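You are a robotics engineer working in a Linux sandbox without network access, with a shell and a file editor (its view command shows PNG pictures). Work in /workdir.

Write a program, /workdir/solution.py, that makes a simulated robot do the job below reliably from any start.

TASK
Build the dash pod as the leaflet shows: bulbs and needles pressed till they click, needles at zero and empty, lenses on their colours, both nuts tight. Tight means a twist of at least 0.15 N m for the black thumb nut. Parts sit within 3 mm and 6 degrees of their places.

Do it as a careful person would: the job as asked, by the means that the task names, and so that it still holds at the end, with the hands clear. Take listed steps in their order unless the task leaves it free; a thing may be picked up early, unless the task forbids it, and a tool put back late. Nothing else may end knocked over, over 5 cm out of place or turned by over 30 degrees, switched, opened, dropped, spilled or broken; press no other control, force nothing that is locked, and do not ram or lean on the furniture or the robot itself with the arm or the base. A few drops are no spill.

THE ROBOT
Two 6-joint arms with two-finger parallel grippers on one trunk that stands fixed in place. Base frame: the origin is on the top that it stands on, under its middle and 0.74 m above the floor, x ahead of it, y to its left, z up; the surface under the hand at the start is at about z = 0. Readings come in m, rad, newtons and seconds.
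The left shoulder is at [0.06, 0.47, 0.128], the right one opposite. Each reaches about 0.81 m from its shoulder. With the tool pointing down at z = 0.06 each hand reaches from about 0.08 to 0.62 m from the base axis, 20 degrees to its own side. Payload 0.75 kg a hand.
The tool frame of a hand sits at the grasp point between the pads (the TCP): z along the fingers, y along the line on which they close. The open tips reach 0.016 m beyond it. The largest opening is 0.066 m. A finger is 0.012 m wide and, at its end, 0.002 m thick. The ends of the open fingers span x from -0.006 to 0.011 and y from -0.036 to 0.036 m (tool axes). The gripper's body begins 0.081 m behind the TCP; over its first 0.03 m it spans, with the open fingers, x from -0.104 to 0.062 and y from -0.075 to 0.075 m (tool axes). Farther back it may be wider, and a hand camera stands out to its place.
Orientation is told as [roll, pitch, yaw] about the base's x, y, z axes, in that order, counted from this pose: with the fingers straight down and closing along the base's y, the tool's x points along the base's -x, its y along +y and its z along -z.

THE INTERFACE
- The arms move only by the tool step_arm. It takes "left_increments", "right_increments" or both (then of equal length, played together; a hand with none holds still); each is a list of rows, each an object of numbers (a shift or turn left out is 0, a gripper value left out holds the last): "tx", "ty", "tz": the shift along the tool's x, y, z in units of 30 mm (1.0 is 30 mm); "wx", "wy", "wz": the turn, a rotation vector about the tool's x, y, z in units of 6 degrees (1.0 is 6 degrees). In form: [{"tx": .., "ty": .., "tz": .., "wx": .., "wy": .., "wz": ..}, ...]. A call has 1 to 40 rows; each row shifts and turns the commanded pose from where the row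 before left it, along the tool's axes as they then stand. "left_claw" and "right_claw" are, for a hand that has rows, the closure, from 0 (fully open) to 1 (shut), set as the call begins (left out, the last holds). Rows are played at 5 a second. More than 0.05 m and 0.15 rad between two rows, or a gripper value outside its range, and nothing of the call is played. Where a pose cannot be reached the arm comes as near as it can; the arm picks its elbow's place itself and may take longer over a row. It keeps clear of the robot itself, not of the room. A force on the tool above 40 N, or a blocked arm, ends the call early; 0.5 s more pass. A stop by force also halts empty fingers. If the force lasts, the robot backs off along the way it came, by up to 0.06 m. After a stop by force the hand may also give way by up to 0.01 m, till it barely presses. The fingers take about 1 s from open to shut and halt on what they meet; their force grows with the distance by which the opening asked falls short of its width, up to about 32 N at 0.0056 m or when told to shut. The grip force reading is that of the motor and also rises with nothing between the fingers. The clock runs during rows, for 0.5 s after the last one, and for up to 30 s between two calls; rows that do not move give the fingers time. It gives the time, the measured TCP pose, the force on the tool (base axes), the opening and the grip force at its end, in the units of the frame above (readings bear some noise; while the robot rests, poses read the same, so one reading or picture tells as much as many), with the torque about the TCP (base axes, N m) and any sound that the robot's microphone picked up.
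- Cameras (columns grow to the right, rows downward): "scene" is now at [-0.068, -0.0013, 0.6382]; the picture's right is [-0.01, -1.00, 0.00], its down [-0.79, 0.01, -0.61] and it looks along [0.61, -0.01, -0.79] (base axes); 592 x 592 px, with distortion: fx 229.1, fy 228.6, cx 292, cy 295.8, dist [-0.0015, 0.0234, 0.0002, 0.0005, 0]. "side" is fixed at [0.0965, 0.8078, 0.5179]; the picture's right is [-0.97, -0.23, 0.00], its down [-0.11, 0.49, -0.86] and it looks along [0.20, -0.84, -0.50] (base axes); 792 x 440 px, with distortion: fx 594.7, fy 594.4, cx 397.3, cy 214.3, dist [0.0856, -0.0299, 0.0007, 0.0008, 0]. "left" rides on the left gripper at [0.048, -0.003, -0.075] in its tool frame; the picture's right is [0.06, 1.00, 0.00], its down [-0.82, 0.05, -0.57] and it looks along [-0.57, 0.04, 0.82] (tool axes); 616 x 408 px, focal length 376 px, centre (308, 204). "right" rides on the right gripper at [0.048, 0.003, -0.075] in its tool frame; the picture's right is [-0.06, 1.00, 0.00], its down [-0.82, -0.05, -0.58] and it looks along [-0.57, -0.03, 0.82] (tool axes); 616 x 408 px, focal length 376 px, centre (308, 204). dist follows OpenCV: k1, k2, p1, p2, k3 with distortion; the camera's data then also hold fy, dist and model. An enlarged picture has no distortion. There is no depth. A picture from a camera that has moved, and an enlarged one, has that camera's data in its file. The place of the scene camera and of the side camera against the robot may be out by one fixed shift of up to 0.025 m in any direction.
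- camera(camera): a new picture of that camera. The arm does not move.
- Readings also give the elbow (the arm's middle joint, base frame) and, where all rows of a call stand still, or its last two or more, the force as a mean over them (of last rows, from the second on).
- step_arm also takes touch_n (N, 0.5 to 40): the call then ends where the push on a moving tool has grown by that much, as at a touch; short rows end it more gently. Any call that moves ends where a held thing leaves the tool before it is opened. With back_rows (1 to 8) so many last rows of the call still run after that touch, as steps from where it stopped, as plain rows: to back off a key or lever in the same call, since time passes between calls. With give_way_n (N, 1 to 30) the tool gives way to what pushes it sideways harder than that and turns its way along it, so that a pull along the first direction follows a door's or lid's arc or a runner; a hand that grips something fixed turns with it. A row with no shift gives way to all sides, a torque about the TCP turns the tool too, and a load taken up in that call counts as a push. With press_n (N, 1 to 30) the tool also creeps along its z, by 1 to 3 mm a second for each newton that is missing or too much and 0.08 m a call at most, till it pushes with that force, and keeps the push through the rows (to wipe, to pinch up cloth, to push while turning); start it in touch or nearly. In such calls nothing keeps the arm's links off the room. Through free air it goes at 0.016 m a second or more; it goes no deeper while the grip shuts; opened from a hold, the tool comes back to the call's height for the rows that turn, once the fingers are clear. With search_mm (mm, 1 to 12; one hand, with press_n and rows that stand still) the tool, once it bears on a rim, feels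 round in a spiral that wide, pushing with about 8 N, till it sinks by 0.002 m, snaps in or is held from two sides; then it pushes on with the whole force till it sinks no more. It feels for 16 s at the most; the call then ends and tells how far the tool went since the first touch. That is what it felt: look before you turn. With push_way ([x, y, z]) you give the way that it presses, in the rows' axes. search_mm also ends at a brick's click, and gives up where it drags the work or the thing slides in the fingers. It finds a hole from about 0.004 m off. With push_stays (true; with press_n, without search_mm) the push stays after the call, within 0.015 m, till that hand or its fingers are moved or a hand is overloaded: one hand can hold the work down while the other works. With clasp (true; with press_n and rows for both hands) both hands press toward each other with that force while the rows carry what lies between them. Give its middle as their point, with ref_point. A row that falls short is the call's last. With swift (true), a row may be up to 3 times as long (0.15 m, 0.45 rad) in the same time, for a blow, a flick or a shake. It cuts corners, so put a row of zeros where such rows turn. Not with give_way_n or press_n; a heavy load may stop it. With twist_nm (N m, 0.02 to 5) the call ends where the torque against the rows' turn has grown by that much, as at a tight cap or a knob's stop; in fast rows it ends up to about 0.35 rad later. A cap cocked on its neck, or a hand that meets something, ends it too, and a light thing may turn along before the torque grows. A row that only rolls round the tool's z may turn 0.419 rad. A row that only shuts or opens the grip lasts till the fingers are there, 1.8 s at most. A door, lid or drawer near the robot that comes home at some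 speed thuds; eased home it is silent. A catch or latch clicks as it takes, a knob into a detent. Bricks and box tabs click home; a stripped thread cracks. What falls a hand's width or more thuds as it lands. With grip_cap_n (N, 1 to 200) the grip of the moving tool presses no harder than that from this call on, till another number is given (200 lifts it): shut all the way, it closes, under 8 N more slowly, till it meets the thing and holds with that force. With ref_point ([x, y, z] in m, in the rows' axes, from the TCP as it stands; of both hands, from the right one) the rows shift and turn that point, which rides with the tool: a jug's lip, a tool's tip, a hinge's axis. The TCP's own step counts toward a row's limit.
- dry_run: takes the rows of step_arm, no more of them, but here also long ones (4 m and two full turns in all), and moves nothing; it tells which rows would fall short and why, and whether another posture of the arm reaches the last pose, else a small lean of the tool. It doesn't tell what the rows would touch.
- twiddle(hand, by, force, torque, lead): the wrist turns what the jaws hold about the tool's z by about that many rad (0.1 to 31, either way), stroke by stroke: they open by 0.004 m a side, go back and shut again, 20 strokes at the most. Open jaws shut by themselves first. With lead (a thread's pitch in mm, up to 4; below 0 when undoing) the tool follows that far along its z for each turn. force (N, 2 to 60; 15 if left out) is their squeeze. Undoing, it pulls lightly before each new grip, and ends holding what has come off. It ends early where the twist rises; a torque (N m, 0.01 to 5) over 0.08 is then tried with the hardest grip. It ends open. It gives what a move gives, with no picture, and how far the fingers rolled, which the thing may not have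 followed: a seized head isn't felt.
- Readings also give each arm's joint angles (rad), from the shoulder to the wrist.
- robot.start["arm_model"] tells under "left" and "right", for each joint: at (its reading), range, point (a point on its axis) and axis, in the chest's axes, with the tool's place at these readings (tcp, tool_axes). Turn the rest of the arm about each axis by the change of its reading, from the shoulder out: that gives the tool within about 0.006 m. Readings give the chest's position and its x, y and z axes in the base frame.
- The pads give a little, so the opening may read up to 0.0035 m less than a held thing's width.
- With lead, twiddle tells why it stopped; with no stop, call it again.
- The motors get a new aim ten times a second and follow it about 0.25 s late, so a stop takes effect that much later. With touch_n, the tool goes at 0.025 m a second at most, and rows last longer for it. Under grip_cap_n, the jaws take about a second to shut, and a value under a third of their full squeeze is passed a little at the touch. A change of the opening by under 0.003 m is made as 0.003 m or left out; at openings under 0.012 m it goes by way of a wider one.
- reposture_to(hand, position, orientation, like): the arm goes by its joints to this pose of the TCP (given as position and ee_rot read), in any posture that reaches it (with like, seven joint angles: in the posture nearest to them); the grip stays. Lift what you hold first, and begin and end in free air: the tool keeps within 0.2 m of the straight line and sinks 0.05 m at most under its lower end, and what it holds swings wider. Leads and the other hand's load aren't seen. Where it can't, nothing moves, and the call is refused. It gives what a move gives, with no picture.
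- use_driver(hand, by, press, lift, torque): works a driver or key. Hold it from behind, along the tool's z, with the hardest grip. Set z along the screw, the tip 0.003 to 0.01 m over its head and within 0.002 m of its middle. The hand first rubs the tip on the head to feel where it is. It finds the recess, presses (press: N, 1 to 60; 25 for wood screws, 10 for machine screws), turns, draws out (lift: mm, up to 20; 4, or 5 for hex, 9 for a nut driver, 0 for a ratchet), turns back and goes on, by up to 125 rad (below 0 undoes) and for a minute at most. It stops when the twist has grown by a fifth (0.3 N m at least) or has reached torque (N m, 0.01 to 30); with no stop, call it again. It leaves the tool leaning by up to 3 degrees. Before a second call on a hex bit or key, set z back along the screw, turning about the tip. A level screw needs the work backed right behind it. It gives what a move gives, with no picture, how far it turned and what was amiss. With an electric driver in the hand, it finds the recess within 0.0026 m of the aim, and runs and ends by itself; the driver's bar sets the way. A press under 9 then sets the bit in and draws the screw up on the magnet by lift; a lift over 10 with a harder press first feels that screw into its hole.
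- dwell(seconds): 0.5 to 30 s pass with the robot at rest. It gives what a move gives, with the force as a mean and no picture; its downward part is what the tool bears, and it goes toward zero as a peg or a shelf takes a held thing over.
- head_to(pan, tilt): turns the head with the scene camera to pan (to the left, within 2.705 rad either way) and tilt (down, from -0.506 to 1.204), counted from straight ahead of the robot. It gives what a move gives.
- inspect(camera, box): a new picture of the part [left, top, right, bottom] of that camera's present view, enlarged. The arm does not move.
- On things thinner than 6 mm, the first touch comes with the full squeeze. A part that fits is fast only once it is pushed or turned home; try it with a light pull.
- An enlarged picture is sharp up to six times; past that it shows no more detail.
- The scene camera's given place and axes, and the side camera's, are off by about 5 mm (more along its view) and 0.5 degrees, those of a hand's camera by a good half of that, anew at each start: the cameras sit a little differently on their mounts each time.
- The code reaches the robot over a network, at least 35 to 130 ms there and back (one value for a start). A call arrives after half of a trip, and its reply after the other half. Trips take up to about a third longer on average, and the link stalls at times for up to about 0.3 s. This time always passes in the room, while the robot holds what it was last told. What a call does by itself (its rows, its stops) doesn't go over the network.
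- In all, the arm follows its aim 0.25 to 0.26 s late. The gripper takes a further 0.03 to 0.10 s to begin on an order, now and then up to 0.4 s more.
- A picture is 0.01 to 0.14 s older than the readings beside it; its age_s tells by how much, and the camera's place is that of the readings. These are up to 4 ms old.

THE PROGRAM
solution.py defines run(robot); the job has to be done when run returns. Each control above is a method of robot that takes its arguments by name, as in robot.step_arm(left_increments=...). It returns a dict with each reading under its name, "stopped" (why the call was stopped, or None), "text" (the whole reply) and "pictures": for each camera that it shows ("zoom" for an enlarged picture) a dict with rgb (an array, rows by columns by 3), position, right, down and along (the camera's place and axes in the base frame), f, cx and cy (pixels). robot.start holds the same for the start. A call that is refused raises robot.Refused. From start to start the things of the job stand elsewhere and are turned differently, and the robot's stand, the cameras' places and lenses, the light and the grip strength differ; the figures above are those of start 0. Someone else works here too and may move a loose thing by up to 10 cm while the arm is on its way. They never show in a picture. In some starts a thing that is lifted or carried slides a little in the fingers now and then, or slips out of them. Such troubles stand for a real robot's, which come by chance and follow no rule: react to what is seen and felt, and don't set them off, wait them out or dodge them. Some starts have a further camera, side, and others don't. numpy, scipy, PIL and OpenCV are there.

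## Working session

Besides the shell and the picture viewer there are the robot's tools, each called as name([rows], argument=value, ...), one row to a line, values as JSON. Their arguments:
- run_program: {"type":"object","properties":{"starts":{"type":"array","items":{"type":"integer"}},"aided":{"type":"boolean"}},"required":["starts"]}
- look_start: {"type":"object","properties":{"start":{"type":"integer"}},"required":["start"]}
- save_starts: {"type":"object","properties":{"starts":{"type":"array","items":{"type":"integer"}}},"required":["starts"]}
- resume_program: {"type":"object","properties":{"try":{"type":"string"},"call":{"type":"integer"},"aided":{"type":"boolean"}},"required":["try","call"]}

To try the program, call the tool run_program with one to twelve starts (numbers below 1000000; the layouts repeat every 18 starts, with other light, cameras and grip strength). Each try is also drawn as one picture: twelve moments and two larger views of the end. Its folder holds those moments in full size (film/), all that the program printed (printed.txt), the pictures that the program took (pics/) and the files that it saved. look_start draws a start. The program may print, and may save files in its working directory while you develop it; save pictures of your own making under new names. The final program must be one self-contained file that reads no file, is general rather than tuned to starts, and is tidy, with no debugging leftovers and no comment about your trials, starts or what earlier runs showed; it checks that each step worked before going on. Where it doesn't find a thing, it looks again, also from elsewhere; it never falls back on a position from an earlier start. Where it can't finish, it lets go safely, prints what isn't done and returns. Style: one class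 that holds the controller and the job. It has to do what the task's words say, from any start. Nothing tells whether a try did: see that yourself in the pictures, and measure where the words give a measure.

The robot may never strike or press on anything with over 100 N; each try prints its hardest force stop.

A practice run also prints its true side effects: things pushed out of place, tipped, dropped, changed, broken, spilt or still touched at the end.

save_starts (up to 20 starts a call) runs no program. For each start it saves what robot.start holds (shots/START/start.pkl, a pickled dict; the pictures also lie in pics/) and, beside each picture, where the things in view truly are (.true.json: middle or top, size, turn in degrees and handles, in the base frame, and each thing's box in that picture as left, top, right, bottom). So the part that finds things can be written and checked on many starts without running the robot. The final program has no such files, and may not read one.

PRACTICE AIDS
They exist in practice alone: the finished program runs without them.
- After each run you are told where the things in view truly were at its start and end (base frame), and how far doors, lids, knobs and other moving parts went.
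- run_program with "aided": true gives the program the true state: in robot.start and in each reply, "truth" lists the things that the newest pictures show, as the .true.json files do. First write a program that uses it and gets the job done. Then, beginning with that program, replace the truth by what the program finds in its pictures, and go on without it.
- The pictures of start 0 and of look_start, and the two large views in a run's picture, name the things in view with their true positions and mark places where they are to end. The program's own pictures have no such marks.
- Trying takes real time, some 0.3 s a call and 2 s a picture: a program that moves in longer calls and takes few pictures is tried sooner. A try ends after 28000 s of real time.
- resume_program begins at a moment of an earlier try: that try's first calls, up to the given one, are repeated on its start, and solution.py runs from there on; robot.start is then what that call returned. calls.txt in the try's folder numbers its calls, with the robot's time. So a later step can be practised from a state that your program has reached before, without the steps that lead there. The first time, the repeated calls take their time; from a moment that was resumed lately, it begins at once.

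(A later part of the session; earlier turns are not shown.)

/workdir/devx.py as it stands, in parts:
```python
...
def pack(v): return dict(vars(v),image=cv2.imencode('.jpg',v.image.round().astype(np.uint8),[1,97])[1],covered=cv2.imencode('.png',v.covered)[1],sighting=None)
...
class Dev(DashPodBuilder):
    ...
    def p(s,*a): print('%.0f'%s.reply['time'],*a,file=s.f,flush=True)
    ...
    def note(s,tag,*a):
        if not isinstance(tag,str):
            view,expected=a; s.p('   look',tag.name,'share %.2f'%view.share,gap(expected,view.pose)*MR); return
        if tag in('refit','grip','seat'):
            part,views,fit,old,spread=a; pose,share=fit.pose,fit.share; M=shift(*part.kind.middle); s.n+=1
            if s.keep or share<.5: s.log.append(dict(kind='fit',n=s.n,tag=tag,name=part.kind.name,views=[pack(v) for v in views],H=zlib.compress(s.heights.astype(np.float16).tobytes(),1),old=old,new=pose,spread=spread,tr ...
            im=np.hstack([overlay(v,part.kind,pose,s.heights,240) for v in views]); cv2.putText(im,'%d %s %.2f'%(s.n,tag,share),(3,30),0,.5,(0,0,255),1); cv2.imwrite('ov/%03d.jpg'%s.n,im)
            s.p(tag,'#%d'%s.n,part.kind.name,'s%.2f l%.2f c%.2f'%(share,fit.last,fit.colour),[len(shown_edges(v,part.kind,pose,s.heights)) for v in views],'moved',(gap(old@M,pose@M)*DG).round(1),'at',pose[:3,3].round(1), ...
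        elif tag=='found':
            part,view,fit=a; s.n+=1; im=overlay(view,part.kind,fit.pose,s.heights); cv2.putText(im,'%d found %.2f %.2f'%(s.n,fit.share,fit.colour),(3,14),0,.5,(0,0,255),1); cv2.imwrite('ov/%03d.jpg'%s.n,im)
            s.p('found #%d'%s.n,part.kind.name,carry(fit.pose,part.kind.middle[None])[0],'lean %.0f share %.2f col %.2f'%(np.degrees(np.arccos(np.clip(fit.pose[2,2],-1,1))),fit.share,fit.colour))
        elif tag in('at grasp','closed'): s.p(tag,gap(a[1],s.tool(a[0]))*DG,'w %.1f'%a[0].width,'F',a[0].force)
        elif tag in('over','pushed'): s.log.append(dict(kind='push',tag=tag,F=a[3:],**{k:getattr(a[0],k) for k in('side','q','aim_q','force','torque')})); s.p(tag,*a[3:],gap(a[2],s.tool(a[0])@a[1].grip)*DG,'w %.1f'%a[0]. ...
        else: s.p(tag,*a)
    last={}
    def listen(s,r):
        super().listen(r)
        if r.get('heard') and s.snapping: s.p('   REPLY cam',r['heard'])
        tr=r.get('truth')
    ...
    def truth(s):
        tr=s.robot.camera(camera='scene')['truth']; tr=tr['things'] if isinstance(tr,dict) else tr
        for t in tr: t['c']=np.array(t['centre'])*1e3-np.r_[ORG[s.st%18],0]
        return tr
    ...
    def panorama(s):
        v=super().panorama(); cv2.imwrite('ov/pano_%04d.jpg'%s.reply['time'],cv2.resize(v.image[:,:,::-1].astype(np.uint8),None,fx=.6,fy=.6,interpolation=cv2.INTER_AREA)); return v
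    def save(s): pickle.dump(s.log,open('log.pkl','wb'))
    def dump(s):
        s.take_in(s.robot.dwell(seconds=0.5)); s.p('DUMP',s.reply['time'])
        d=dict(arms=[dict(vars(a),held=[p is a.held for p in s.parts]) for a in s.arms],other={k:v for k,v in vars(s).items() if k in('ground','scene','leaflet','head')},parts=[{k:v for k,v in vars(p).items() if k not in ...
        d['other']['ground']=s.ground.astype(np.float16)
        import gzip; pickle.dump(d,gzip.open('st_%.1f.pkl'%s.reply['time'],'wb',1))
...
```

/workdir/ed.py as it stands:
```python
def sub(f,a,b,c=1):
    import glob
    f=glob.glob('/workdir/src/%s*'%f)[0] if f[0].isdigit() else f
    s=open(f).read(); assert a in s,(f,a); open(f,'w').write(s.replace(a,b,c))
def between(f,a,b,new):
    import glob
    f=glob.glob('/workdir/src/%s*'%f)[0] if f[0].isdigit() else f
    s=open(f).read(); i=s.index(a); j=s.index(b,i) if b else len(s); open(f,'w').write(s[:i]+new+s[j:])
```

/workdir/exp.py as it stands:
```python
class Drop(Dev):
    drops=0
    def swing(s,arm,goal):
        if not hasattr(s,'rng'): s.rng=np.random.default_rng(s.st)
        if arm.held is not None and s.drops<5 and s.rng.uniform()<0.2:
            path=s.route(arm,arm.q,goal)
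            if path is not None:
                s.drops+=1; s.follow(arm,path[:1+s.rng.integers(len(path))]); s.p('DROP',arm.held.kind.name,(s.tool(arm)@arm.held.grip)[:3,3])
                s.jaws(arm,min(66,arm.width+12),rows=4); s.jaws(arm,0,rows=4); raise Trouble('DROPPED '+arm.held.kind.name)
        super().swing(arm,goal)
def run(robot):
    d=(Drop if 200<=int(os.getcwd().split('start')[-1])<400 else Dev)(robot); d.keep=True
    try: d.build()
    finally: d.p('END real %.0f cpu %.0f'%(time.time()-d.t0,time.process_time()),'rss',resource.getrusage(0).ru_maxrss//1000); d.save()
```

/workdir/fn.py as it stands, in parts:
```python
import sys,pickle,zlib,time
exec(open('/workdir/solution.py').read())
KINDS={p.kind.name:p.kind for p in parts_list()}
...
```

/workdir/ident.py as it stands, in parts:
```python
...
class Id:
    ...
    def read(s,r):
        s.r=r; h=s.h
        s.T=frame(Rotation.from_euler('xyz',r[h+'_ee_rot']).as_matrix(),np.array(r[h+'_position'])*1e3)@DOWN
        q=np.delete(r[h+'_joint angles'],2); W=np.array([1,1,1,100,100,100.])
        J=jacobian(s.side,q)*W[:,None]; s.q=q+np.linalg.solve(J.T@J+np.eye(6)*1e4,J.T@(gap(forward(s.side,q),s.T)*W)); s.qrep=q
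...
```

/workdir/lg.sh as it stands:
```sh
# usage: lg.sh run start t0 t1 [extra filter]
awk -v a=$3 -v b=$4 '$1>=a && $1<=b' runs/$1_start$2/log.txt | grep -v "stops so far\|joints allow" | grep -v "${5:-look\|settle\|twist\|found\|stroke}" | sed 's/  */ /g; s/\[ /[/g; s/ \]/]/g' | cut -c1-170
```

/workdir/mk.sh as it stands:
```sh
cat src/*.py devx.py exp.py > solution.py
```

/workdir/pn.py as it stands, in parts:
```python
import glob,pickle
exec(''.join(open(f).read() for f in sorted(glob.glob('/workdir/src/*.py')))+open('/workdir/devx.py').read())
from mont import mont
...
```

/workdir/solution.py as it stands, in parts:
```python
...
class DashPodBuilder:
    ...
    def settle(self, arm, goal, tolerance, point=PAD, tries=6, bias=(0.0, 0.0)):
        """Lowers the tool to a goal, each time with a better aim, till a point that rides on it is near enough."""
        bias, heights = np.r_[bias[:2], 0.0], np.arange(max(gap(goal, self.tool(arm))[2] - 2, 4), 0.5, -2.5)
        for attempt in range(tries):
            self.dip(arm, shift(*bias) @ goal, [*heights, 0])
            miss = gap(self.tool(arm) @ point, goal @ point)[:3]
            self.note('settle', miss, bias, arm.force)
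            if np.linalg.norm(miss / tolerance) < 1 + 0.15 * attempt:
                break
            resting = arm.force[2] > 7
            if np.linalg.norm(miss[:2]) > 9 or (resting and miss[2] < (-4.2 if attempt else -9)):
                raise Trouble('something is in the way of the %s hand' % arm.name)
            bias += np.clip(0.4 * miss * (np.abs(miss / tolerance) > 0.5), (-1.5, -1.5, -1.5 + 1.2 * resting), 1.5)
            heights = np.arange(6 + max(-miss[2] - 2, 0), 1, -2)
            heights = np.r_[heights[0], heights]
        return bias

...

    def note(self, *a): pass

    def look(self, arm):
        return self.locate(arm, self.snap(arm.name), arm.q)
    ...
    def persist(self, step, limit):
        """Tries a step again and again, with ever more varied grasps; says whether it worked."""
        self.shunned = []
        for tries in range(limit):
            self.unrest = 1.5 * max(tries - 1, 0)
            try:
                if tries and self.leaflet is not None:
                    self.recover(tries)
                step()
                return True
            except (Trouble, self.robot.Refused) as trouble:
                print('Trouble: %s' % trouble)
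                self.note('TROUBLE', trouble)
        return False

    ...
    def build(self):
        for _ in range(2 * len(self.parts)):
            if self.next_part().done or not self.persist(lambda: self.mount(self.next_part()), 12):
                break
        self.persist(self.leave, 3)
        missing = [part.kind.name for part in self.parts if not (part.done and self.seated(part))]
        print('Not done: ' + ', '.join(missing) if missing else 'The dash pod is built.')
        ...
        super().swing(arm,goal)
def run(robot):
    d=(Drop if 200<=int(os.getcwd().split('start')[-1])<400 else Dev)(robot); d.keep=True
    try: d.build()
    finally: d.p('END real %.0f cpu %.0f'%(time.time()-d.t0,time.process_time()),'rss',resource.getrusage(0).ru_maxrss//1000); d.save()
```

```bash
cd /workdir; sh lg.sh 046 120 1380 1600 | grep -v "slide\|REPLY" | sed 's/ yaw [^ ]*//' | cut -c1-140; echo; sh lg.sh 046 118 1150 1260 | grep -v "slide" | cut -c1-170; echo;  sh lg.sh 046 117 690 760 | cut -c1-170
```

```text
1384 refit #189 speedometer s0.71 l0.66 c0.84 [340, 331] moved [-0.5 -0.3 0.5 -0.3 -0.1 0.2] at [43.8 207.1 12.3] err [-0.1 0.2 0.] tilt 1/0
1389 refit #190 speedometer s0.66 l0.65 c0.80 [159, 332] moved [-0. -0.1 0.1 -0.2 -0.1 0.2] at [43.8 206.9 12.4] err [-0.1 0. 0.1] tilt 1/0
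1397 closed [-0.14 0.15 -1.12 0.02 -0.01 0.72] w 58.3 F [-0.31 0.3 4.17]
1399 grip #191 speedometer s0.68 l0.82 c0.78 [78, 294] moved [-0. -0.1 0.1 0.5 -0.9 0.1] at [44.8 207.5 40.] err [-0.4 0.5 -0.2] tilt 0/0
1405 TROUBLE the left arm was stopped: stopped in row 10 (left hand): the held thing left the tool; the commanded pose is now the measured o
1418 seat #192 speedometer s0.14 l0.14 c0.28 [331] moved [0.1 -0.4 0.3 0.9 -0.2 0.4] at [26.2 25.9 26.3] err [-51.9 -92.3 7.1] tilt 1/12 BAD
1418 ===== speedometer
1418 grasp speedometer left lean 0 cost -96.0 
1439 refit #199 speedometer s0.79 l0.65 c0.83 [333, 292] moved [3.5 1. -4.5 0.6 -0.6 0.7] at [76.9 114.9 20.2] err [-0.3 0. -0.1] tilt 13/12
1439 grasp speedometer left lean 0 cost -96.1 
1472 refit #200 speedometer s0.75 l0.66 c0.81 [334, 331] moved [0. -0.1 0. -0. -0.2 -0.1] at [76.9 114.9 20.2] err [-0.3 -0. -0.1] tilt 13/1
1478 refit #201 speedometer s0.67 l0.81 c0.77 [252, 331] moved [-0.5 -0.2 -0.3 0.6 -1.2 0.3] at [76.7 114.9 19.8] err [-0.8 -0.2 -0.4] tilt 
1500 closed [0.02 -0.16 -0.82 -0.06 -0.09 -0.34] w 58.6 F [-2.56 2.71 1.93]
1502 grip #202 speedometer s0.62 l0.78 c0.74 [126, 295] moved [-0.3 -0.1 0.2 -0.1 0.3 -0.5] at [76.9 115.2 47.1] err [-0.4 0.2 -0.1] tilt 12
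1508 TROUBLE the left arm was stopped: stopped in row 7 (left hand): the held thing left the tool; the commanded pose is now the measured on
1520 seat #203 speedometer s0.14 l0.14 c0.29 [331] moved [0.1 -0.4 0.3 1.3 -0.3 0.8] at [26.2 26. 26.2] err [-70.9 -79.3 9.] tilt 1/10 BAD
1520 ===== speedometer
1520 grasp speedometer left lean 10 cost -96.4 
1542 refit #210 speedometer s0.70 l0.62 c0.82 [326, 284] moved [0.5 0. -0.3 0.9 0.7 -0.1] at [91.8 106.7 18.4] err [-0. 0.4 0.4] tilt 10/10
1547 refit #211 speedometer s0.67 l0.64 c0.77 [144, 291] moved [0. 0. -0.1 -0.3 -0.1 0.] at [91.8 106.6 18.3] err [-0. 0.4 0.3] tilt 10/10
1554 closed [-0.94 0.62 -0.79 0.09 -0.01 -0.09] w 58.6 F [0.28 -0.15 4.32]
1557 grip #212 speedometer s0.69 l0.82 c0.78 [74, 285] moved [-0.2 -0. -0.3 0.3 -1.1 0.6] at [91.8 107.1 44.5] err [-0.3 0.8 -0.4] tilt 9/10
1563 grip #213 speedometer s0.74 l0.86 c0.74 [60, 285] moved [0. -0. -0. -0. 0.1 0.] at [26.1 25.5 59.7] err [0.1 0.6 0.5] tilt 0/1
1566 grip #214 speedometer s0.72 l0.84 c0.75 [54, 285] moved [0. -0. 0. 0.1 0. 0.] at [25.9 25.7 43.8] err [-0. 0.7 0.5] tilt 0/1
1577 peck [-0.35 -0.18 -3.3 -0.11 0.05 0.1] [0.2 -0.62 1.47] [0. 0. 0.] [0.3 -1.3 1.6]
1580 pushed 3 [-0.67 0.45 0.4 0.04 -0.24 -0.] w 58.6 F [-2.4 3.1 8.3]
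1581 grip #215 speedometer s0.74 l0.82 c0.79 [32, 283] moved [-0. -0.1 -0.1 0.2 0. 0.] at [25.4 26.3 26.4] err [-0.7 0.4 0.2] tilt 0/0
1594 seat #216 speedometer s0.80 l0.76 c0.83 [329, 320] moved [-0.6 0.4 0.6 0.5 0.6 -0.1] at [25.2 26.6 26.6] err [-0.6 0.5 0.3] tilt 1/0
1594 DONE speedometer [-0.59 0.43 0.6 0.49 0.64 -0.08] real 1910 cpu 292
1594 ===== short needle
1594 grasp short needle right lean 0 cost 3.9 

1156 refit #120 long needle s0.82 l0.87 c0.96 [150, 125] moved [0.3 -0.1 -0.6 1.2 -0.8 0.5] at [-158.8 -191.1 9.8] err [-0.6 -0.9 -0.2] tilt 178/180 yaw -128/97.0
1160 refit #121 long needle s0.72 l0.70 c0.78 [12, 161] moved [0.1 0.1 0.1 0.6 -0.1 0.8] at [-158.8 -191. 10.] err [-0.5 -0.8 -0.1] tilt 178/180 yaw -127/97.0
1165 closed [0.16 0.89 0.02 0.08 0.14 0.2] w 11.7 F [-0.24 0.12 2.5]
1167 grip #122 long needle s0.74 l0.74 c0.57 [5, 108] moved [0.1 0.2 0.2 -1.4 1.7 -2.3] at [-158.2 -190.7 40.8] err [-0.3 -0.5 0.1] tilt 178/179 yaw -129/97.0
1167 station [-104.33 -238.66 20.23] [-0.65 0.74 -0.19] True
1182 tumble lean 52 cost 23.4
1194 closed [0.42 -1.06 -0.28 -0.07 0.05 0.04] w 9.4 F [-0.6 -1.48 3.69]
1196 TROUBLE the long needle is not in the hand
1208 seat #123 long needle s0.14 l0.14 c-1.00 [179] moved [-0.4 -0.2 -1.2 0. -0.4 2.8] at [26. 26.2 48.8] err [130.7 248.7 36.8] tilt 0/180 yaw 138/-2.0 BAD
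1208 ===== long needle
1208 grasp long needle right lean -142 cost 42.5 
1222 refit #128 long needle s0.45 l0.00 c0.12 [155, 145] moved [-0. -0.1 0. -0. -0. 0.1] at [-106.9 -221.9 22.3] err [-27.6 64.2 0.3] tilt 179/180 yaw 133/-1.0 BAD
1222 TROUBLE the long needle is not where it was
1239 seat #129 long needle s0.12 l0.12 c-1.00 [179] moved [0.1 -0. 0.4 -0.2 0.1 3.6] at [26.5 26.4 50.4] err [105.2 311.9 38.4] tilt 0/180 yaw 139/-1.0 BAD
1239 ===== long needle
1239 grasp long needle right lean 142 cost 42.8 
1251 refit #134 long needle s0.88 l0.80 c0.91 [155, 121] moved [0.3 -0.1 0. -0. 0. -0.1] at [-81.2 -284.5 22.4] err [-1.9 1.5 0.3] tilt 180/180 yaw 134/-1.0
1255 refit #135 long needle s0.75 l0.75 c0.93 [0, 163] moved [1.3 -1. -0.3 1.6 1.1 -0.3] at [-79.8 -285.6 21.8] err [-0.6 0.5 0.] tilt 178/180 yaw 134/-1.0
1260 closed [0.43 0.05 0.19 -0.21 -0.15 0.16] w 12.1 F [-1.22 2.65 7.83]

708 refit #94 bulb s0.78 l0.73 c0.91 [154, 187] moved [0.2 0.3 -0.1 -0. -0. 0.2] at [-157.8 351.4 6.1] err [-0.2 -0.4 0.] tilt 90/90 yaw -57/27.0
719 REPLY {'stopped': "stopped in row 8 (left hand): the force on the tool changed by as much as was asked; the commanded pose now lies on the row's line, as far along as
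720 TROUBLE the left arm was stopped: stopped in row 8 (left hand): the force on the tool changed by as much as was asked; the commanded pose now lies on the row's line, 
730 slide [0. 0.26 0. 0. 0. -0.25]
730 ===== bulb
730 grasp bulb left lean 0 cost inf 
730 rake left [-146.77 326.21 4.27] [-0.78 0.63 -0.]
753 refit #107 bulb s0.75 l0.68 c0.92 [154, 201] moved [0.2 0.1 -0. 0.1 0.1 -0.1] at [-157.6 351.7 6.1] err [0. -0.2 0.1] tilt 90/90 yaw -76/27.0
```

```bash
cd /workdir; cat src/10_geom.py src/11_arm.py; sed -n 1,80p src/20_bench.py; cat src/30_view.py src/36_grasp.py
```

```text
"""Builds the dash pod: five bulbs, four lenses, two gauges, two needles, the cover and two nuts.

Lengths are in mm. Poses are 4 x 4 matrices in the bench frame, whose origin lies on the table
under the middle of the board. Both arms and all cameras are tied to that frame by fitting the
edges of the board and the pod to their pictures.
"""
from contextlib import suppress
from types import SimpleNamespace as Record

import cv2
import numpy as np
from scipy.spatial import ConvexHull
from scipy.spatial.transform import Rotation

cv2.setNumThreads(1)


# ---------------------------------------------------------------- geometry

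def shift(x=0.0, y=0.0, z=0.0):
    x, y, z = np.broadcast_arrays(x, y, z)
    pose = np.tile(np.eye(4), x.shape + (1, 1))
    pose[..., :3, 3] = np.stack([x, y, z], -1)
    return pose


def spin(axis, angle):
    """Turn about the axis 'x', 'y' or 'z' by an angle (or an array of angles) in radians."""
    i, j = {'x': (1, 2), 'y': (2, 0), 'z': (0, 1)}[axis]
    pose = np.tile(np.eye(4), np.shape(angle) + (1, 1))
    pose[..., i, i] = pose[..., j, j] = np.cos(angle)
    pose[..., j, i] = np.sin(angle)
    pose[..., i, j] = -np.sin(angle)
    return pose


def frame(rotation, position):
    pose = np.eye(4)
    pose[:3, :3], pose[:3, 3] = rotation, position
    return pose


def inverse(pose):
    return np.linalg.inv(pose)


def carry(pose, points):
    """Points (n x 3) given in the frame of a pose, or of many poses, in the outer frame."""
    return points @ np.swapaxes(pose[..., :3, :3], -1, -2) + pose[..., None, :3, 3]


def nudge(pose, step):
    """Shifts a pose by step[:3] and turns it about its own origin by step[3:], in outer axes."""
    return frame(Rotation.from_rotvec(step[3:]).as_matrix() @ pose[:3, :3], pose[:3, 3] + step[:3])


def gap(start, end):
    """The step that nudges one pose into another."""
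    turn = end[..., :3, :3] @ np.swapaxes(start[..., :3, :3], -1, -2)
    return np.concatenate([end[..., :3, 3] - start[..., :3, 3], Rotation.from_matrix(turn).as_rotvec()], -1)


def flat(pose):
    """A pose without its height and tilt."""
    return shift(*pose[:2, 3]) @ spin('z', np.arctan2(pose[1, 0], pose[0, 0]))


def unit(vector):
    return vector / (np.linalg.norm(vector, axis=-1, keepdims=True) + 1e-12)


def altered(record, **changes):
    return Record(**dict(vars(record), **changes))


def wrap(angle):
    return (angle + np.pi) % (2 * np.pi) - np.pi


# ---------------------------------------------------------------- the arms

DOWN = np.diag([-1.0, 1.0, -1.0, 1.0])
UPPER_ARM, ELBOW_BEND = np.hypot(59.55, 300.0), np.arctan2(59.55, 300.0)
FOREARM, HAND = 300.0, 199.7
JOINT_LOW = np.array([-3.05, -1.81, 0.45, -3.0, 0.25, -3.0])
JOINT_HIGH = np.array([3.05, 1.22, 3.05, 3.0, 2.15, 3.0])
PARK = np.array([-0.55, -0.7, 2.25, 0.0, 1.45, 0.0])


def told_pose(position, angles):
    """A tool pose from its position (m) and its roll, pitch and yaw."""
    return frame(Rotation.from_euler('xyz', angles).as_matrix(), np.array(position) * 1000) @ DOWN


def links(side, q):
    """Frames of the six joints and the tool in the base frame; side is 1 (left) or -1 (right)."""
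    q = np.moveaxis(q, -1, 0)
    waist = shift(60.0, 470.0 * side, 128.0) @ spin('z', -side * q[0])
    shoulder = waist @ spin('y', q[1])
    elbow = shoulder @ shift(59.55, 0.0, 300.0) @ spin('y', q[2])
    forearm = elbow @ shift(z=FOREARM) @ spin('z', -side * q[3])
    wrist = forearm @ spin('y', q[4])
    roll = wrist @ spin('z', -side * q[5])
    return waist, shoulder, elbow, forearm, wrist, roll, roll @ shift(z=HAND)


def forward(side, q):
    return links(side, q)[-1]


def backward(side, tool):
    """Joint angles for tool poses; NaN where out of reach."""
    x, y, z = np.moveaxis(tool[..., :3, 3] - HAND * tool[..., :3, 2] - (60.0, 470.0 * side, 128.0), -1, 0)
    heading, reach = np.arctan2(y, x), np.hypot(x, y)
    cosine = (reach ** 2 + z ** 2 - UPPER_ARM ** 2 - FOREARM ** 2) / (2 * UPPER_ARM * FOREARM)
    elbow = np.arccos(np.where(np.abs(cosine) < 1, cosine, np.nan))
    lift = np.arctan2(reach, z) - np.arctan2(FOREARM * np.sin(elbow), UPPER_ARM + FOREARM * cosine)
    rest = np.swapaxes(spin('z', heading) @ spin('y', lift + elbow), -1, -2) @ tool
    return np.stack([-side * heading, lift - ELBOW_BEND, elbow + ELBOW_BEND,
                     -side * np.arctan2(rest[..., 1, 2], rest[..., 0, 2]),
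                     np.arccos(np.clip(rest[..., 2, 2], -1, 1)),
                     -side * np.arctan2(rest[..., 2, 1], -rest[..., 2, 0])], -1)


def jacobian(side, q):
    """Tool step (mm, rad) for each radian of each joint."""
    *joints, tool = links(side, q)
    axes = [joint[..., :3, 1] if i in (1, 2, 4) else -side * joint[..., :3, 2] for i, joint in enumerate(joints)]
    return np.stack([np.concatenate([np.cross(axis, tool[..., :3, 3] - joint[..., :3, 3]), axis], -1)
                     for axis, joint in zip(axes, joints)], -1)


def gravity_torques(side, q):
    """Torque (N m) that the arm's weight puts on each joint."""
    *joints, tool = links(side, q)
    elbow, wrist = joints[2][..., :3, 3], joints[4][..., :3, 3]
    weights = [(8.0, elbow), (4.4, wrist), (7.4, tool[..., :3, 3] - 90 * tool[..., :3, 2])]
    torques = []
    for i, joint in enumerate(joints):
        axis = joint[..., :3, 1] if i in (1, 2, 4) else -side * joint[..., :3, 2]
        lever = sum(weight * (place - joint[..., :3, 3]) for weight, place in weights[min(max(i - 1, 0), 2):])
        torques.append((axis[..., 1] * lever[..., 0] - axis[..., 0] * lever[..., 1]) / 1000)
    return np.stack(torques, -1)


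# The errors of an arm: where the bench lies (6), joint offsets (6), sag of the joints (6), the
# pose of the hand on the wrist (6), and what is left over in the present posture (6).
ERROR_SPREAD = np.r_[25, 25, 2, 0.002, 0.002, 0.03, [0.04] * 6, 0, 0.002, 0.004, 0.005, 0.005, 0,
                     [1.0] * 3, [0.005] * 3, [0.2] * 3, [0.0008] * 3]


def true_pose(arm, q, errors=None):
    """Where the tool really is, in the bench frame, when the joints read q."""
    errors = arm.errors if errors is None else errors
    bent = q + errors[6:12] + errors[12:18] * gravity_torques(arm.side, q)
    return nudge(np.eye(4), errors[:6]) @ arm.base @ forward(arm.side, bent) @ hand_error(errors)


def hand_error(errors):
    return nudge(np.eye(4), errors[18:24] + errors[24:])


def joints_for(arm, tool):
    """What the joints have to read for the tool to be at these poses of the bench frame."""
    base = nudge(np.eye(4), arm.errors[:6]) @ arm.base
    q = backward(arm.side, inverse(base) @ tool @ inverse(hand_error(arm.errors))) - arm.errors[6:12]
    return q - arm.errors[12:18] * gravity_torques(arm.side, q)


def slack(q):
    """How far postures keep clear of the joints' ends and of the straight wrist; NaN if out of reach."""
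    return np.minimum(q - JOINT_LOW, JOINT_HIGH - q).min(-1)


# A joint stays behind its aim by a sag and by friction (rad), both of which grow with its load (per N m).
SAG, LOAD_SAG = np.array([[0, 1.4, -1.4, 0, 0.85, 0], [0, 2.57, 2.56, 11.5, 2.7, 0]]) / 1000
FRICTION, LOAD_FRICTION = np.array([[1.85, 3.1, 3.95, 1.7, 2.7, 3.0], [0, 1.51, 0.93, 3.0, 1.9, 0]]) / 1000
STIFFNESS = np.array([55.0, 250.0, 220.0, 55.0, 70.0, 30.0])


def aim_for(side, q, way):
    """The aim that brings the joints to a posture when each of them moves that way (1, 0 or -1)."""
    load = gravity_torques(side, q)
    return q - SAG - LOAD_SAG * load + way * (FRICTION + LOAD_FRICTION * np.abs(load))


def kalman(mean, spread, terms, surprise, noise):
    gain = np.linalg.solve(terms @ spread @ terms.T + noise, terms @ spread).T
    spread = spread - gain @ terms @ spread
    return mean + gain @ surprise, (spread + spread.T) / 2


# ---------------------------------------------------------------- the bench

BOARD_TOP, RACK_FLOOR, POD_FLOOR, SOCKET_TOP, WALL_TOP, STUD_TOP = 12.0, 12.8, 26.0, 34.0, 38.0, 74.0
SOCKETS = [(-27.0, 51.0), (-27.0, 17.0), (-27.0, -17.0), (-27.0, -51.0), (6.0, -17.0)]
LENS_COLOURS = ['green', 'blue', 'red', 'orange']
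STUDS = [(26.0, 96.0), (26.0, -96.0)]
RINGS = [(32.0, -50.0, 20.2, -np.pi / 2), (26.0, 26.0, 30.2, np.pi / 2)]
RACK_HOLES = [(-100.0, 145.0 + 40 * i) for i in range(5)]
LEAFLET_HALF, LEAFLET_SLOPE = 213.0, 1.9
EAR_TOP, THREAD, PITCH, TIGHT, STROKE = 65.3, 7.5, 1.25, 0.15, 5.6
MAP_CORNER, MAP_SHAPE = np.array([-400.0, -650.0]), (800, 1300)


def ring(x, y, radius, count=24, start=0.0, end=2 * np.pi):
    angle = np.linspace(start, end, count + 1)
    return np.c_[x + radius * np.cos(angle), y + radius * np.sin(angle)]


def box(x0, x1, y0, y1):
    return np.array([(x0, y0), (x1, y0), (x1, y1), (x0, y1), (x0, y0)], float)


def prism(outline, low, high):
    return np.vstack([np.c_[outline, np.full(len(outline), z)] for z in (low, high)])


def pod_outline(inset=0.0):
    """The rounded trapezium of the pod's wall."""
    corners = [(-25.7, -57.8, -180, -100.7), (47.8, -71.7, -100.7, 0), (47.8, 71.7, 0, 100.7), (-25.7, 57.8, 100.7, 180)]
    line = np.vstack([ring(x, y, 18.3 - inset, 6, *np.radians([start, end])) for x, y, start, end in corners])
    return np.vstack([line, line[:1]])


def edge_points(line, z, contrast, spacing):
    """Rows of middle, run and contrast (1: lighter on the left, -1: darker, 0: either) for the bits of a line."""
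    line = np.c_[line, np.full(len(line), z)] if line.shape[1] == 2 else line
    rows = []
    for a, b in zip(line, line[1:]):
        count = max(1, int(np.linalg.norm(b - a) / spacing))
        rows += [np.r_[a + (b - a) * (i + 0.5) / count, (b - a) / count, contrast] for i in range(count)]
    return np.array(rows)


def circle_points(x, y, z, radius, contrast, count, start=0.0, end=2 * np.pi):
    angle = start + (end - start) * (np.arange(count) + 0.5) / count
    cos, sin, one, bit = radius * np.cos(angle), radius * np.sin(angle), np.ones(count), (end - start) / count
    return np.c_[x + cos, y + sin, z * one, -sin * bit, cos * bit, 0 * one, contrast * one]


WORK_AREA = box(-270, 250, -510, 510)
LOOKOUTS = [(60, 30), (110, 200), (60, 380), (-120, 300), (-160, 100),
            (60, -30), (110, -200), (60, -380), (-120, -300), (-160, -100)]


def bench_edges():
    edges = [edge_points(box(-139.3, 139.3, -349.3, 349.3), BOARD_TOP, 1, 10),
             edge_points(box(-58.6, 77.7, -112.5, 112.5), 19.8, 0, 7),
             edge_points(box(-112.45, -87.5, 132.5, 317.4), 19.8, 1, 8),
             edge_points(box(-131.1, -112.9, -60.25, 60.25), 12.2, 1, 6),
             edge_points(pod_outline(), WALL_TOP, 1, 5), edge_points(pod_outline(3.5), WALL_TOP, -1, 5)]
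    for x, y in SOCKETS:
        edges += [circle_points(x, y, 33.25, 7.5, 0, 16), circle_points(x, y, 32.75, 4.37, -1, 12)]
    edges += [circle_points(x, y, 26.25, 12.37, 0, 24) for x, y in SOCKETS[:4]]
    for x, y, radius, notch in RINGS:
        edges += [circle_points(x, y, 33.0, radius + wall, contrast, int(1.4 * radius), notch + 0.25, notch + 6.03)
                  for wall, contrast in ((0.0, -1), (3.33, 1))]
    edges += [circle_points(x, y, 38.1, 9.56, 1, 16) for x, y in STUDS]
    edges += [circle_points(x, y, 20.3, 4.2, 1, 10) for x in (-47.95, 68.1) for y in (-103.0, 103.0)]
    edges += [circle_points(x, y, 19.8, 4.4, -1, 10) for x, y in RACK_HOLES]
    return np.vstack(edges)


def paint(heights, outline, top):
    """Sets a height map (one cell to the mm) to a height within an outline."""
    cv2.fillPoly(heights, [np.round((outline - MAP_CORNER)[:, ::-1] * 16).astype(np.int32)], float(top), shift=4)


def height_at(heights, points):
    cell = np.clip(np.rint(points[..., :2] - MAP_CORNER).astype(np.int32), 0, np.array(MAP_SHAPE) - 1)
    return heights[cell[..., 0], cell[..., 1]]
# ---------------------------------------------------------------- pictures

# Corners of a finger in the tool frame, y counted from its pad outward.
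FINGER = np.array([(8.4, -0.1, 15.9), (-1.7, -0.1, 15.9), (8.4, 1.55, 15.9), (-1.7, 1.55, 15.9),
                   (16.2, 4.0, -25), (-16.1, 4.0, -25), (16.2, 20.5, -25), (-16.1, 20.5, -25),
                   (28.0, 6.0, -45), (-25.0, 6.0, -45), (28.0, 26.0, -45), (-25.0, 26.0, -45),
                   (28.0, 6.0, -62), (-28.0, 6.0, -62), (28.0, 26.0, -62), (-28.0, 26.0, -62)])


def on_fingers(points, width):
    """Points given from a pad outward, on each of the two fingers."""
    return [(points + (0, width / 2, 0)) * (1, way, 1) for way in (1, -1)]


def finger_edges(width):
    """The edges by which the dark fingers stand out in the picture of their own hand's camera."""
    near, far, outer = FINGER[:3]
    lines = np.array([(outer + 0.55 * (FINGER[6] - outer), outer + 0.03 * (FINGER[6] - outer)),
                      (near + 0.1 * (far - near), near + 0.9 * (far - near)),
                      (far + 0.03 * (FINGER[5] - far), far + 0.7 * (FINGER[5] - far))])
    return np.vstack([edge_points(line, None, contrast, 0.7)
                      for finger, contrast in zip(on_fingers(lines, width), (-1, 1)) for line in finger])


def given_pose(picture):
    axes = np.array([picture['right'], picture['down'], picture['along']]).T
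    return frame(Rotation.from_matrix(axes).as_matrix(), np.array(picture['position']) * 1000)


def make_view(picture, pose, white=None):
    image = cv2.GaussianBlur(np.asarray(picture['rgb'], np.float32), (0, 0), 0.7)
    return Record(image=image, pose=pose, f=picture['f'], centre=np.array([picture['cx'], picture['cy']]) - 0.5,
                  covered=np.zeros(image.shape[:2], np.uint8), white=white)


def project(view, points):
    local = (points - view.pose[:3, 3]) @ view.pose[:3, :3]
    return view.centre + view.f * local[..., :2] / np.maximum(local[..., 2:], 1.0)


def cover_up(view, points, margin):
    """Marks the part of a view that is hidden by the solid with these corners."""
    hull = cv2.convexHull(np.clip(project(view, points), -9000, 9000).astype(np.int32))
    cv2.fillConvexPoly(view.covered, hull, 1)
    cv2.polylines(view.covered, [hull], True, 1, max(1, int(2 * margin)))


def sample(image, pixels):
    flat = pixels.reshape(-1, 2).astype(np.float32)
    padded = np.vstack([flat, np.zeros((-len(flat) % 256, 2), np.float32)]).reshape(-1, 256, 2)
    values = cv2.remap(image, padded, None, cv2.INTER_LINEAR, borderMode=cv2.BORDER_REPLICATE)
    return values.reshape(-1, *image.shape[2:])[:len(flat)].reshape(pixels.shape[:-1] + image.shape[2:])


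def in_picture(view, points):
    pixels, size = project(view, points), np.array(view.covered.shape[::-1])
    cell = np.clip(pixels, 0, size - 1).astype(np.int32)
    return np.all((pixels > 4) & (pixels < size - 5), -1) & (view.covered[cell[..., 1], cell[..., 0]] == 0)


def unhidden(view, points, heights):
    """Whether nothing on the height map stands between points and the camera."""
    rise = np.r_[np.arange(1.5, 20, 0.8), np.arange(20, 76, 2.0)]
    ray = view.pose[:3, 3] - points
    share = np.minimum(rise / np.maximum(ray[:, 2:], 1.0), 1.0)
    track = points[:, None] + ray[:, None] * share[..., None]
    return np.all(height_at(heights, track) < track[..., 2], 1)


def find_edges(view, edges, reach):
    """For points of a model: the nearby edge in the picture, its normal, and how clear it is."""
    pixels = project(view, edges[:, :3])
    along = unit(project(view, edges[:, :3] + 0.1 * edges[:, 3:6]) - pixels)
    normal = np.c_[along[:, 1], -along[:, 0]]
    steps = np.arange(-reach - 1.5, reach + 1.6, 0.5)
    track = pixels[:, None] + normal[:, None] * steps[:, None]
    profile = sum(sample(view.image, track + k * along[:, None]) for k in (-1, 0, 1)) / 3
    slope = profile[:, 2:] - profile[:, :-2]
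    strength = np.sqrt((slope ** 2).mean(2)) * (edges[:, 6:] * slope.sum(2) >= 0)
    before, here, after, steps = strength[:, :-2], strength[:, 1:-1], strength[:, 2:], steps[2:-2]
    score = ((here >= before) & (here > after)) * np.minimum(here, 12 + reach ** 2 / 8) * np.exp(-0.5 * (steps / (0.8 * reach)) ** 2)
    best = np.arange(len(edges)), score.argmax(1)
    peak = np.clip(0.5 * (before[best] - after[best]) / (before[best] - 2 * here[best] + after[best] - 1e-6), -1, 1)
    found = pixels + normal * (steps[best[1]] + 0.5 * peak)[:, None]
    return found, normal, np.clip((here[best] - 2.5) / 8, 0, 1) * (score[best] > 0)


def pixel_terms(view, points, normal, pivot):
    """How far points go along their normals in the picture when they are nudged about a pivot."""
    local = (points - view.pose[:3, 3]) @ view.pose[:3, :3]
    slope = np.c_[normal, -(normal * local[:, :2]).sum(1) / local[:, 2]] * view.f / local[:, 2:] @ view.pose[:3, :3].T
    return np.c_[slope, np.cross(points - pivot, slope)]


def fit_camera(view, edges, heights, spread, reaches):
    """Moves a view's camera till known edges lie on the picture's.

    Returns the share of the edges that were met and the information that they give on its pose.
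    """
    guess, prior = view.pose, np.linalg.inv(spread)
    for reach in reaches:
        shown = edges[in_picture(view, edges[:, :3])]
        shown = shown if heights is None else shown[unhidden(view, shown[:, :3], heights)]
        if len(shown) < 20:
            view.pose = guess
            return 0.0, None
        found, normal, clear = find_edges(view, shown, reach)
        for _ in range(3):
            miss = ((found - project(view, shown[:, :3])) * normal).sum(1)
            weight = clear / (1 + (miss / (0.25 * reach)) ** 2) ** 2
            terms = -pixel_terms(view, shown[:, :3], normal, view.pose[:3, 3])
            information = terms.T @ (terms * weight[:, None])
            pull = terms.T @ (weight * miss) + prior @ gap(view.pose, guess)
            view.pose = nudge(view.pose, np.linalg.solve(information + prior, pull))
    return float((clear * (np.abs(miss) < 0.4 * reach)).mean()), information


def search_bench(view, reach, turn):
    """The shift and turn of the bench, from where a view expects it, that fits the picture best."""
    cell, span = 2.0, int(reach / 2.0)
    edges = BENCH_EDGES[(BENCH_EDGES[:, 6] != 0) & (np.abs(BENCH_EDGES[:, 1]) < 140)]
    x, y = np.meshgrid(*[np.arange(-span - 110, span + 111) * cell] * 2, indexing='ij')
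    plane = np.stack([x, y, np.full(x.shape, WALL_TOP)], -1)
    blurred = cv2.GaussianBlur(view.image.mean(2), (0, 0), 0.4 * cell * view.f / np.linalg.norm(view.pose[:3, 3]))
    slopes = np.array(np.gradient(sample(blurred, project(view, plane))))
    slopes = (slopes / (np.linalg.norm(slopes, axis=0) + 5) * in_picture(view, plane)).astype(np.float32)
    windows = np.lib.stride_tricks.sliding_window_view(slopes, (2 * span + 1,) * 2, axis=(1, 2))
    eye, best = view.pose[:3, 3], (-np.inf, None)
    for angle in np.arange(-turn, turn + 1e-6, 0.025):
        for scale in (0.94, 0.97, 1.0, 1.03, 1.06):
            points = carry(spin('z', angle), edges[:, :3])
            points = eye + (points - eye) * (eye[2] - WALL_TOP) / (eye[2] - points[:, 2:])
            cells = np.clip(np.rint(points[:, :2] * scale / cell).astype(int) + 110, 0, 220)
            normals = (carry(spin('z', angle + np.pi / 2), unit(edges[:, 3:6])) * edges[:, 6:]).astype(np.float32)
            score = sum(normal[0] * windows[0, i, j] + normal[1] * windows[1, i, j]
                        for normal, (i, j) in zip(normals, cells))
            if score.max() > best[0]:
                place = np.r_[(np.array(np.unravel_index(score.argmax(), score.shape)) - span) * cell, WALL_TOP]
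                best = score.max(), shift(*eye + (place - eye) / scale) @ shift(z=-WALL_TOP) @ spin('z', angle)
    return best[1]


# ---------------------------------------------------------------- grasps

TIP, PAD_MIDDLE, PLAY, RAKE, BUMP = 15.9, 3.4, 3.0, 18.0, 25.0
TURNS = np.radians(np.arange(0, 360, 15))
FINE_TURNS = np.radians(np.arange(0, 360, 3))
LEANS = np.radians([0, 180] + [lean * way for lean in (10, 20, 30, 38, 45, 52, 70, 90, 110, 128, 142, 160) for way in (1, -1)])
LEAN_LIMITS = np.radians([-52, 39])
PROBES = np.array([(along, across, 0.0) for along, across in [(0, 0)] * 4 + [
    (1.4, 0), (-1.4, 0), (0, 1.2), (0, -1.2), (2.8, 0), (-2.8, 0), (0, 0), (4.2, 0), (-4.2, 0)]])
PAD = shift(PAD_MIDDLE, 0.0, TIP - 3)


def opening(width):
    """How wide the fingers stand before they take something this wide, and after they let it go."""
    return min(66.0, max(width + 2 * PLAY, 14.0))


def by_ends(grasps):
    """Whether the fingers close along a part's axis."""
    return np.abs(grasps[..., 2, 1]) > 0.7


def grasp_table(kind):
    """Tool poses in a part's frame, by turn about its axis and by variant, and how poorly each holds it."""
    low, high = kind.band
    heights = np.linspace(low + 2.5, high - 2.5, 3 if high - low < 15 else 4)
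    lean, height, depth = (values.ravel() for values in np.meshgrid(LEANS, heights, (1.5, 4.5), indexing='ij'))
    across = np.where((lean == 0) & (kind.name == 'nut'), 0.0, PAD_MIDDLE)
    variants = shift(z=height) @ spin('y', lean) @ DOWN @ shift(-across, 0.0, depth - TIP)
    line = carry(inverse(variants), np.linspace((0, 0, low), (0, 0, high), int(2 * (high - low))))
    back = TIP - line[..., 2]
    touch = 0.5 * ((back > 0) & (back < 12) & (np.abs(line[..., 0] - PAD_MIDDLE) < 5 + 0.2 * back)).sum(1)
    costs = np.where(touch >= 4, 12 / np.maximum(touch, 1), np.inf) + 0.1 * (4.5 - depth)
    if kind.round:
        way, across, depth = (values.ravel() for values in np.meshgrid((1, -1), (-3, 0, 3), (2.5, 4.5)))
        ends = shift(z=kind.length / 2) @ spin('x', way * np.pi / 2) @ shift(across - PAD_MIDDLE, 0.0, depth - TIP)
        variants, costs = np.vstack([variants, ends]), np.r_[costs, 3 + 0.5 * np.abs(across) - 0.4 * depth]
    grasps = shift(*kind.pivot) @ spin('z', TURNS)[:, None] @ variants
    costs = np.tile(costs, (len(TURNS), 1))
    if kind.name == 'cover':
        costs[np.abs(np.cos(TURNS)) > 0.01] = np.inf
        costs[:, np.cos(lean) < 0] = np.inf
    fingers = np.vstack([finger for width in (opening(kind.width), kind.width + 1) for finger in on_fingers(FINGER_END[::2], width)])
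    for piece in kind.pieces:
        if piece.corners[:, 0].max() > kind.width / 2 + 1 and piece.corners[:, 2].max() < 31:
            for turn in range(len(TURNS)):
                alive = np.flatnonzero(np.isfinite(costs[turn]))
                gaps = outside(piece.planes, carry(grasps[turn, alive], fingers)).min(1, initial=9.0)
                costs[turn, alive] += np.where(gaps > 1.0, 1.5 / np.maximum(gaps, 1.0), np.inf)
    return grasps, costs


def lean_of(grasps):
    """The angle, about the line on which the fingers close, between a tool and a part's axis."""
    return np.arctan2(grasps[..., 2, 0], -grasps[..., 2, 2]) * ~by_ends(grasps)


def level(kind, pose):
    """A round part's pose, turned about its own axis till its y axis lies level."""
    return pose @ spin('z', kind.round * np.arctan2(pose[2, 1], pose[2, 0]))


def turned_like(kind, pose, model):
    """A round part's pose, turned about its own axis to be as near as it can to another."""
    turn = pose[:3, :3].T @ model[:3, :3]
    return pose @ spin('z', kind.round * np.arctan2(turn[1, 0] - turn[0, 1], turn[0, 0] + turn[1, 1]))


def pinched(kind, grip):
    """How a part ends in the hand, once the fingers have squared and centred it."""
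    ends = by_ends(inverse(grip))
    middle = shift(*kind.pivot, kind.length / 2 if ends else np.mean(kind.band))
    pose = grip @ middle
    line = pose[:3, 0 if kind.name == 'cover' else 2]
    turn = np.cross(line, unit(line * ((0, 1, 0) if ends or kind.name == 'cover' else (1, 0, 1))))
    return nudge(pose, np.r_[0, -pose[1, 3], 0, turn]) @ inverse(middle)


def over_top(kind, pose, grasp):
    """How far a hand has to be drawn up from a grasp for its fingertips to be over the part."""
    skin = carry(pose, kind.skin)
    tips = carry(pose @ grasp, np.vstack(on_fingers(FINGER[:4], 0.0)))
    near = np.linalg.norm(skin[:, :2] - tips[:, :2].mean(0), axis=1) < kind.width / 2 + 8
    return max(skin[near, 2].max() + 2 - tips[:, 2].min(), 7.0)


def raised(tool, height):
    """A tool's pose drawn up by a height (or by many), along the faces of its fingers if they slant."""
    way = unit(np.array([0, 0, 1.0]) - (abs(tool[2, 1]) > 0.1) * tool[2, 1] * tool[:3, 1])
    return shift(*np.multiply.outer(way, height)) @ tool
```

```bash
cd /workdir; cat > t.py <<'EOF'
from ed import *
sub('80',"            except (Trouble, self.robot.Refused) as trouble:","            except (Trouble, self.robot.Refused, ValueError, cv2.error) as trouble:")
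sub('devx.py',"        else: s.p(tag,*a)\n","""        else:
            s.p(tag,*a)
            if tag=='TROUBLE' and isinstance(a[0],(ValueError,cv2.error)):
                import traceback; s.p('EXC',traceback.format_exc())
""")
sub('devx.py',"        v=super().panorama(); cv2","""        v=super().panorama()
        if s.head is None and s.last: pickle.dump(dict(packed=pack(v),base=s.arms[0].base,truth=s.truth()),open('pano.pkl','wb'))
        cv2""")
EOF
python t.py; sh mk.sh; python -c "import solution"; cat > mkfinal.py <<'EOF'
import glob,re
s=''
for f in sorted(glob.glob('/workdir/src/*.py')):
    t=open(f).read().strip('\n')
    s+=('' if not s else '\n\n' if t.startswith('    ') else '\n\n\n')+t
s=s.replace("    def note(self, *a): pass\n\n","")
s='\n'.join(l for l in s.split('\n') if not l.strip().startswith('self.note('))
s+='\n\n\ndef run(robot):\n    DashPodBuilder(robot).build()\n'
open('/workdir/solution.py','w').write(s)
EOF
cp -r src tmp/src_047; df -h /workdir | tail -1
```

```text
/dev/vda        252G  9.1G   73G  12% /
```

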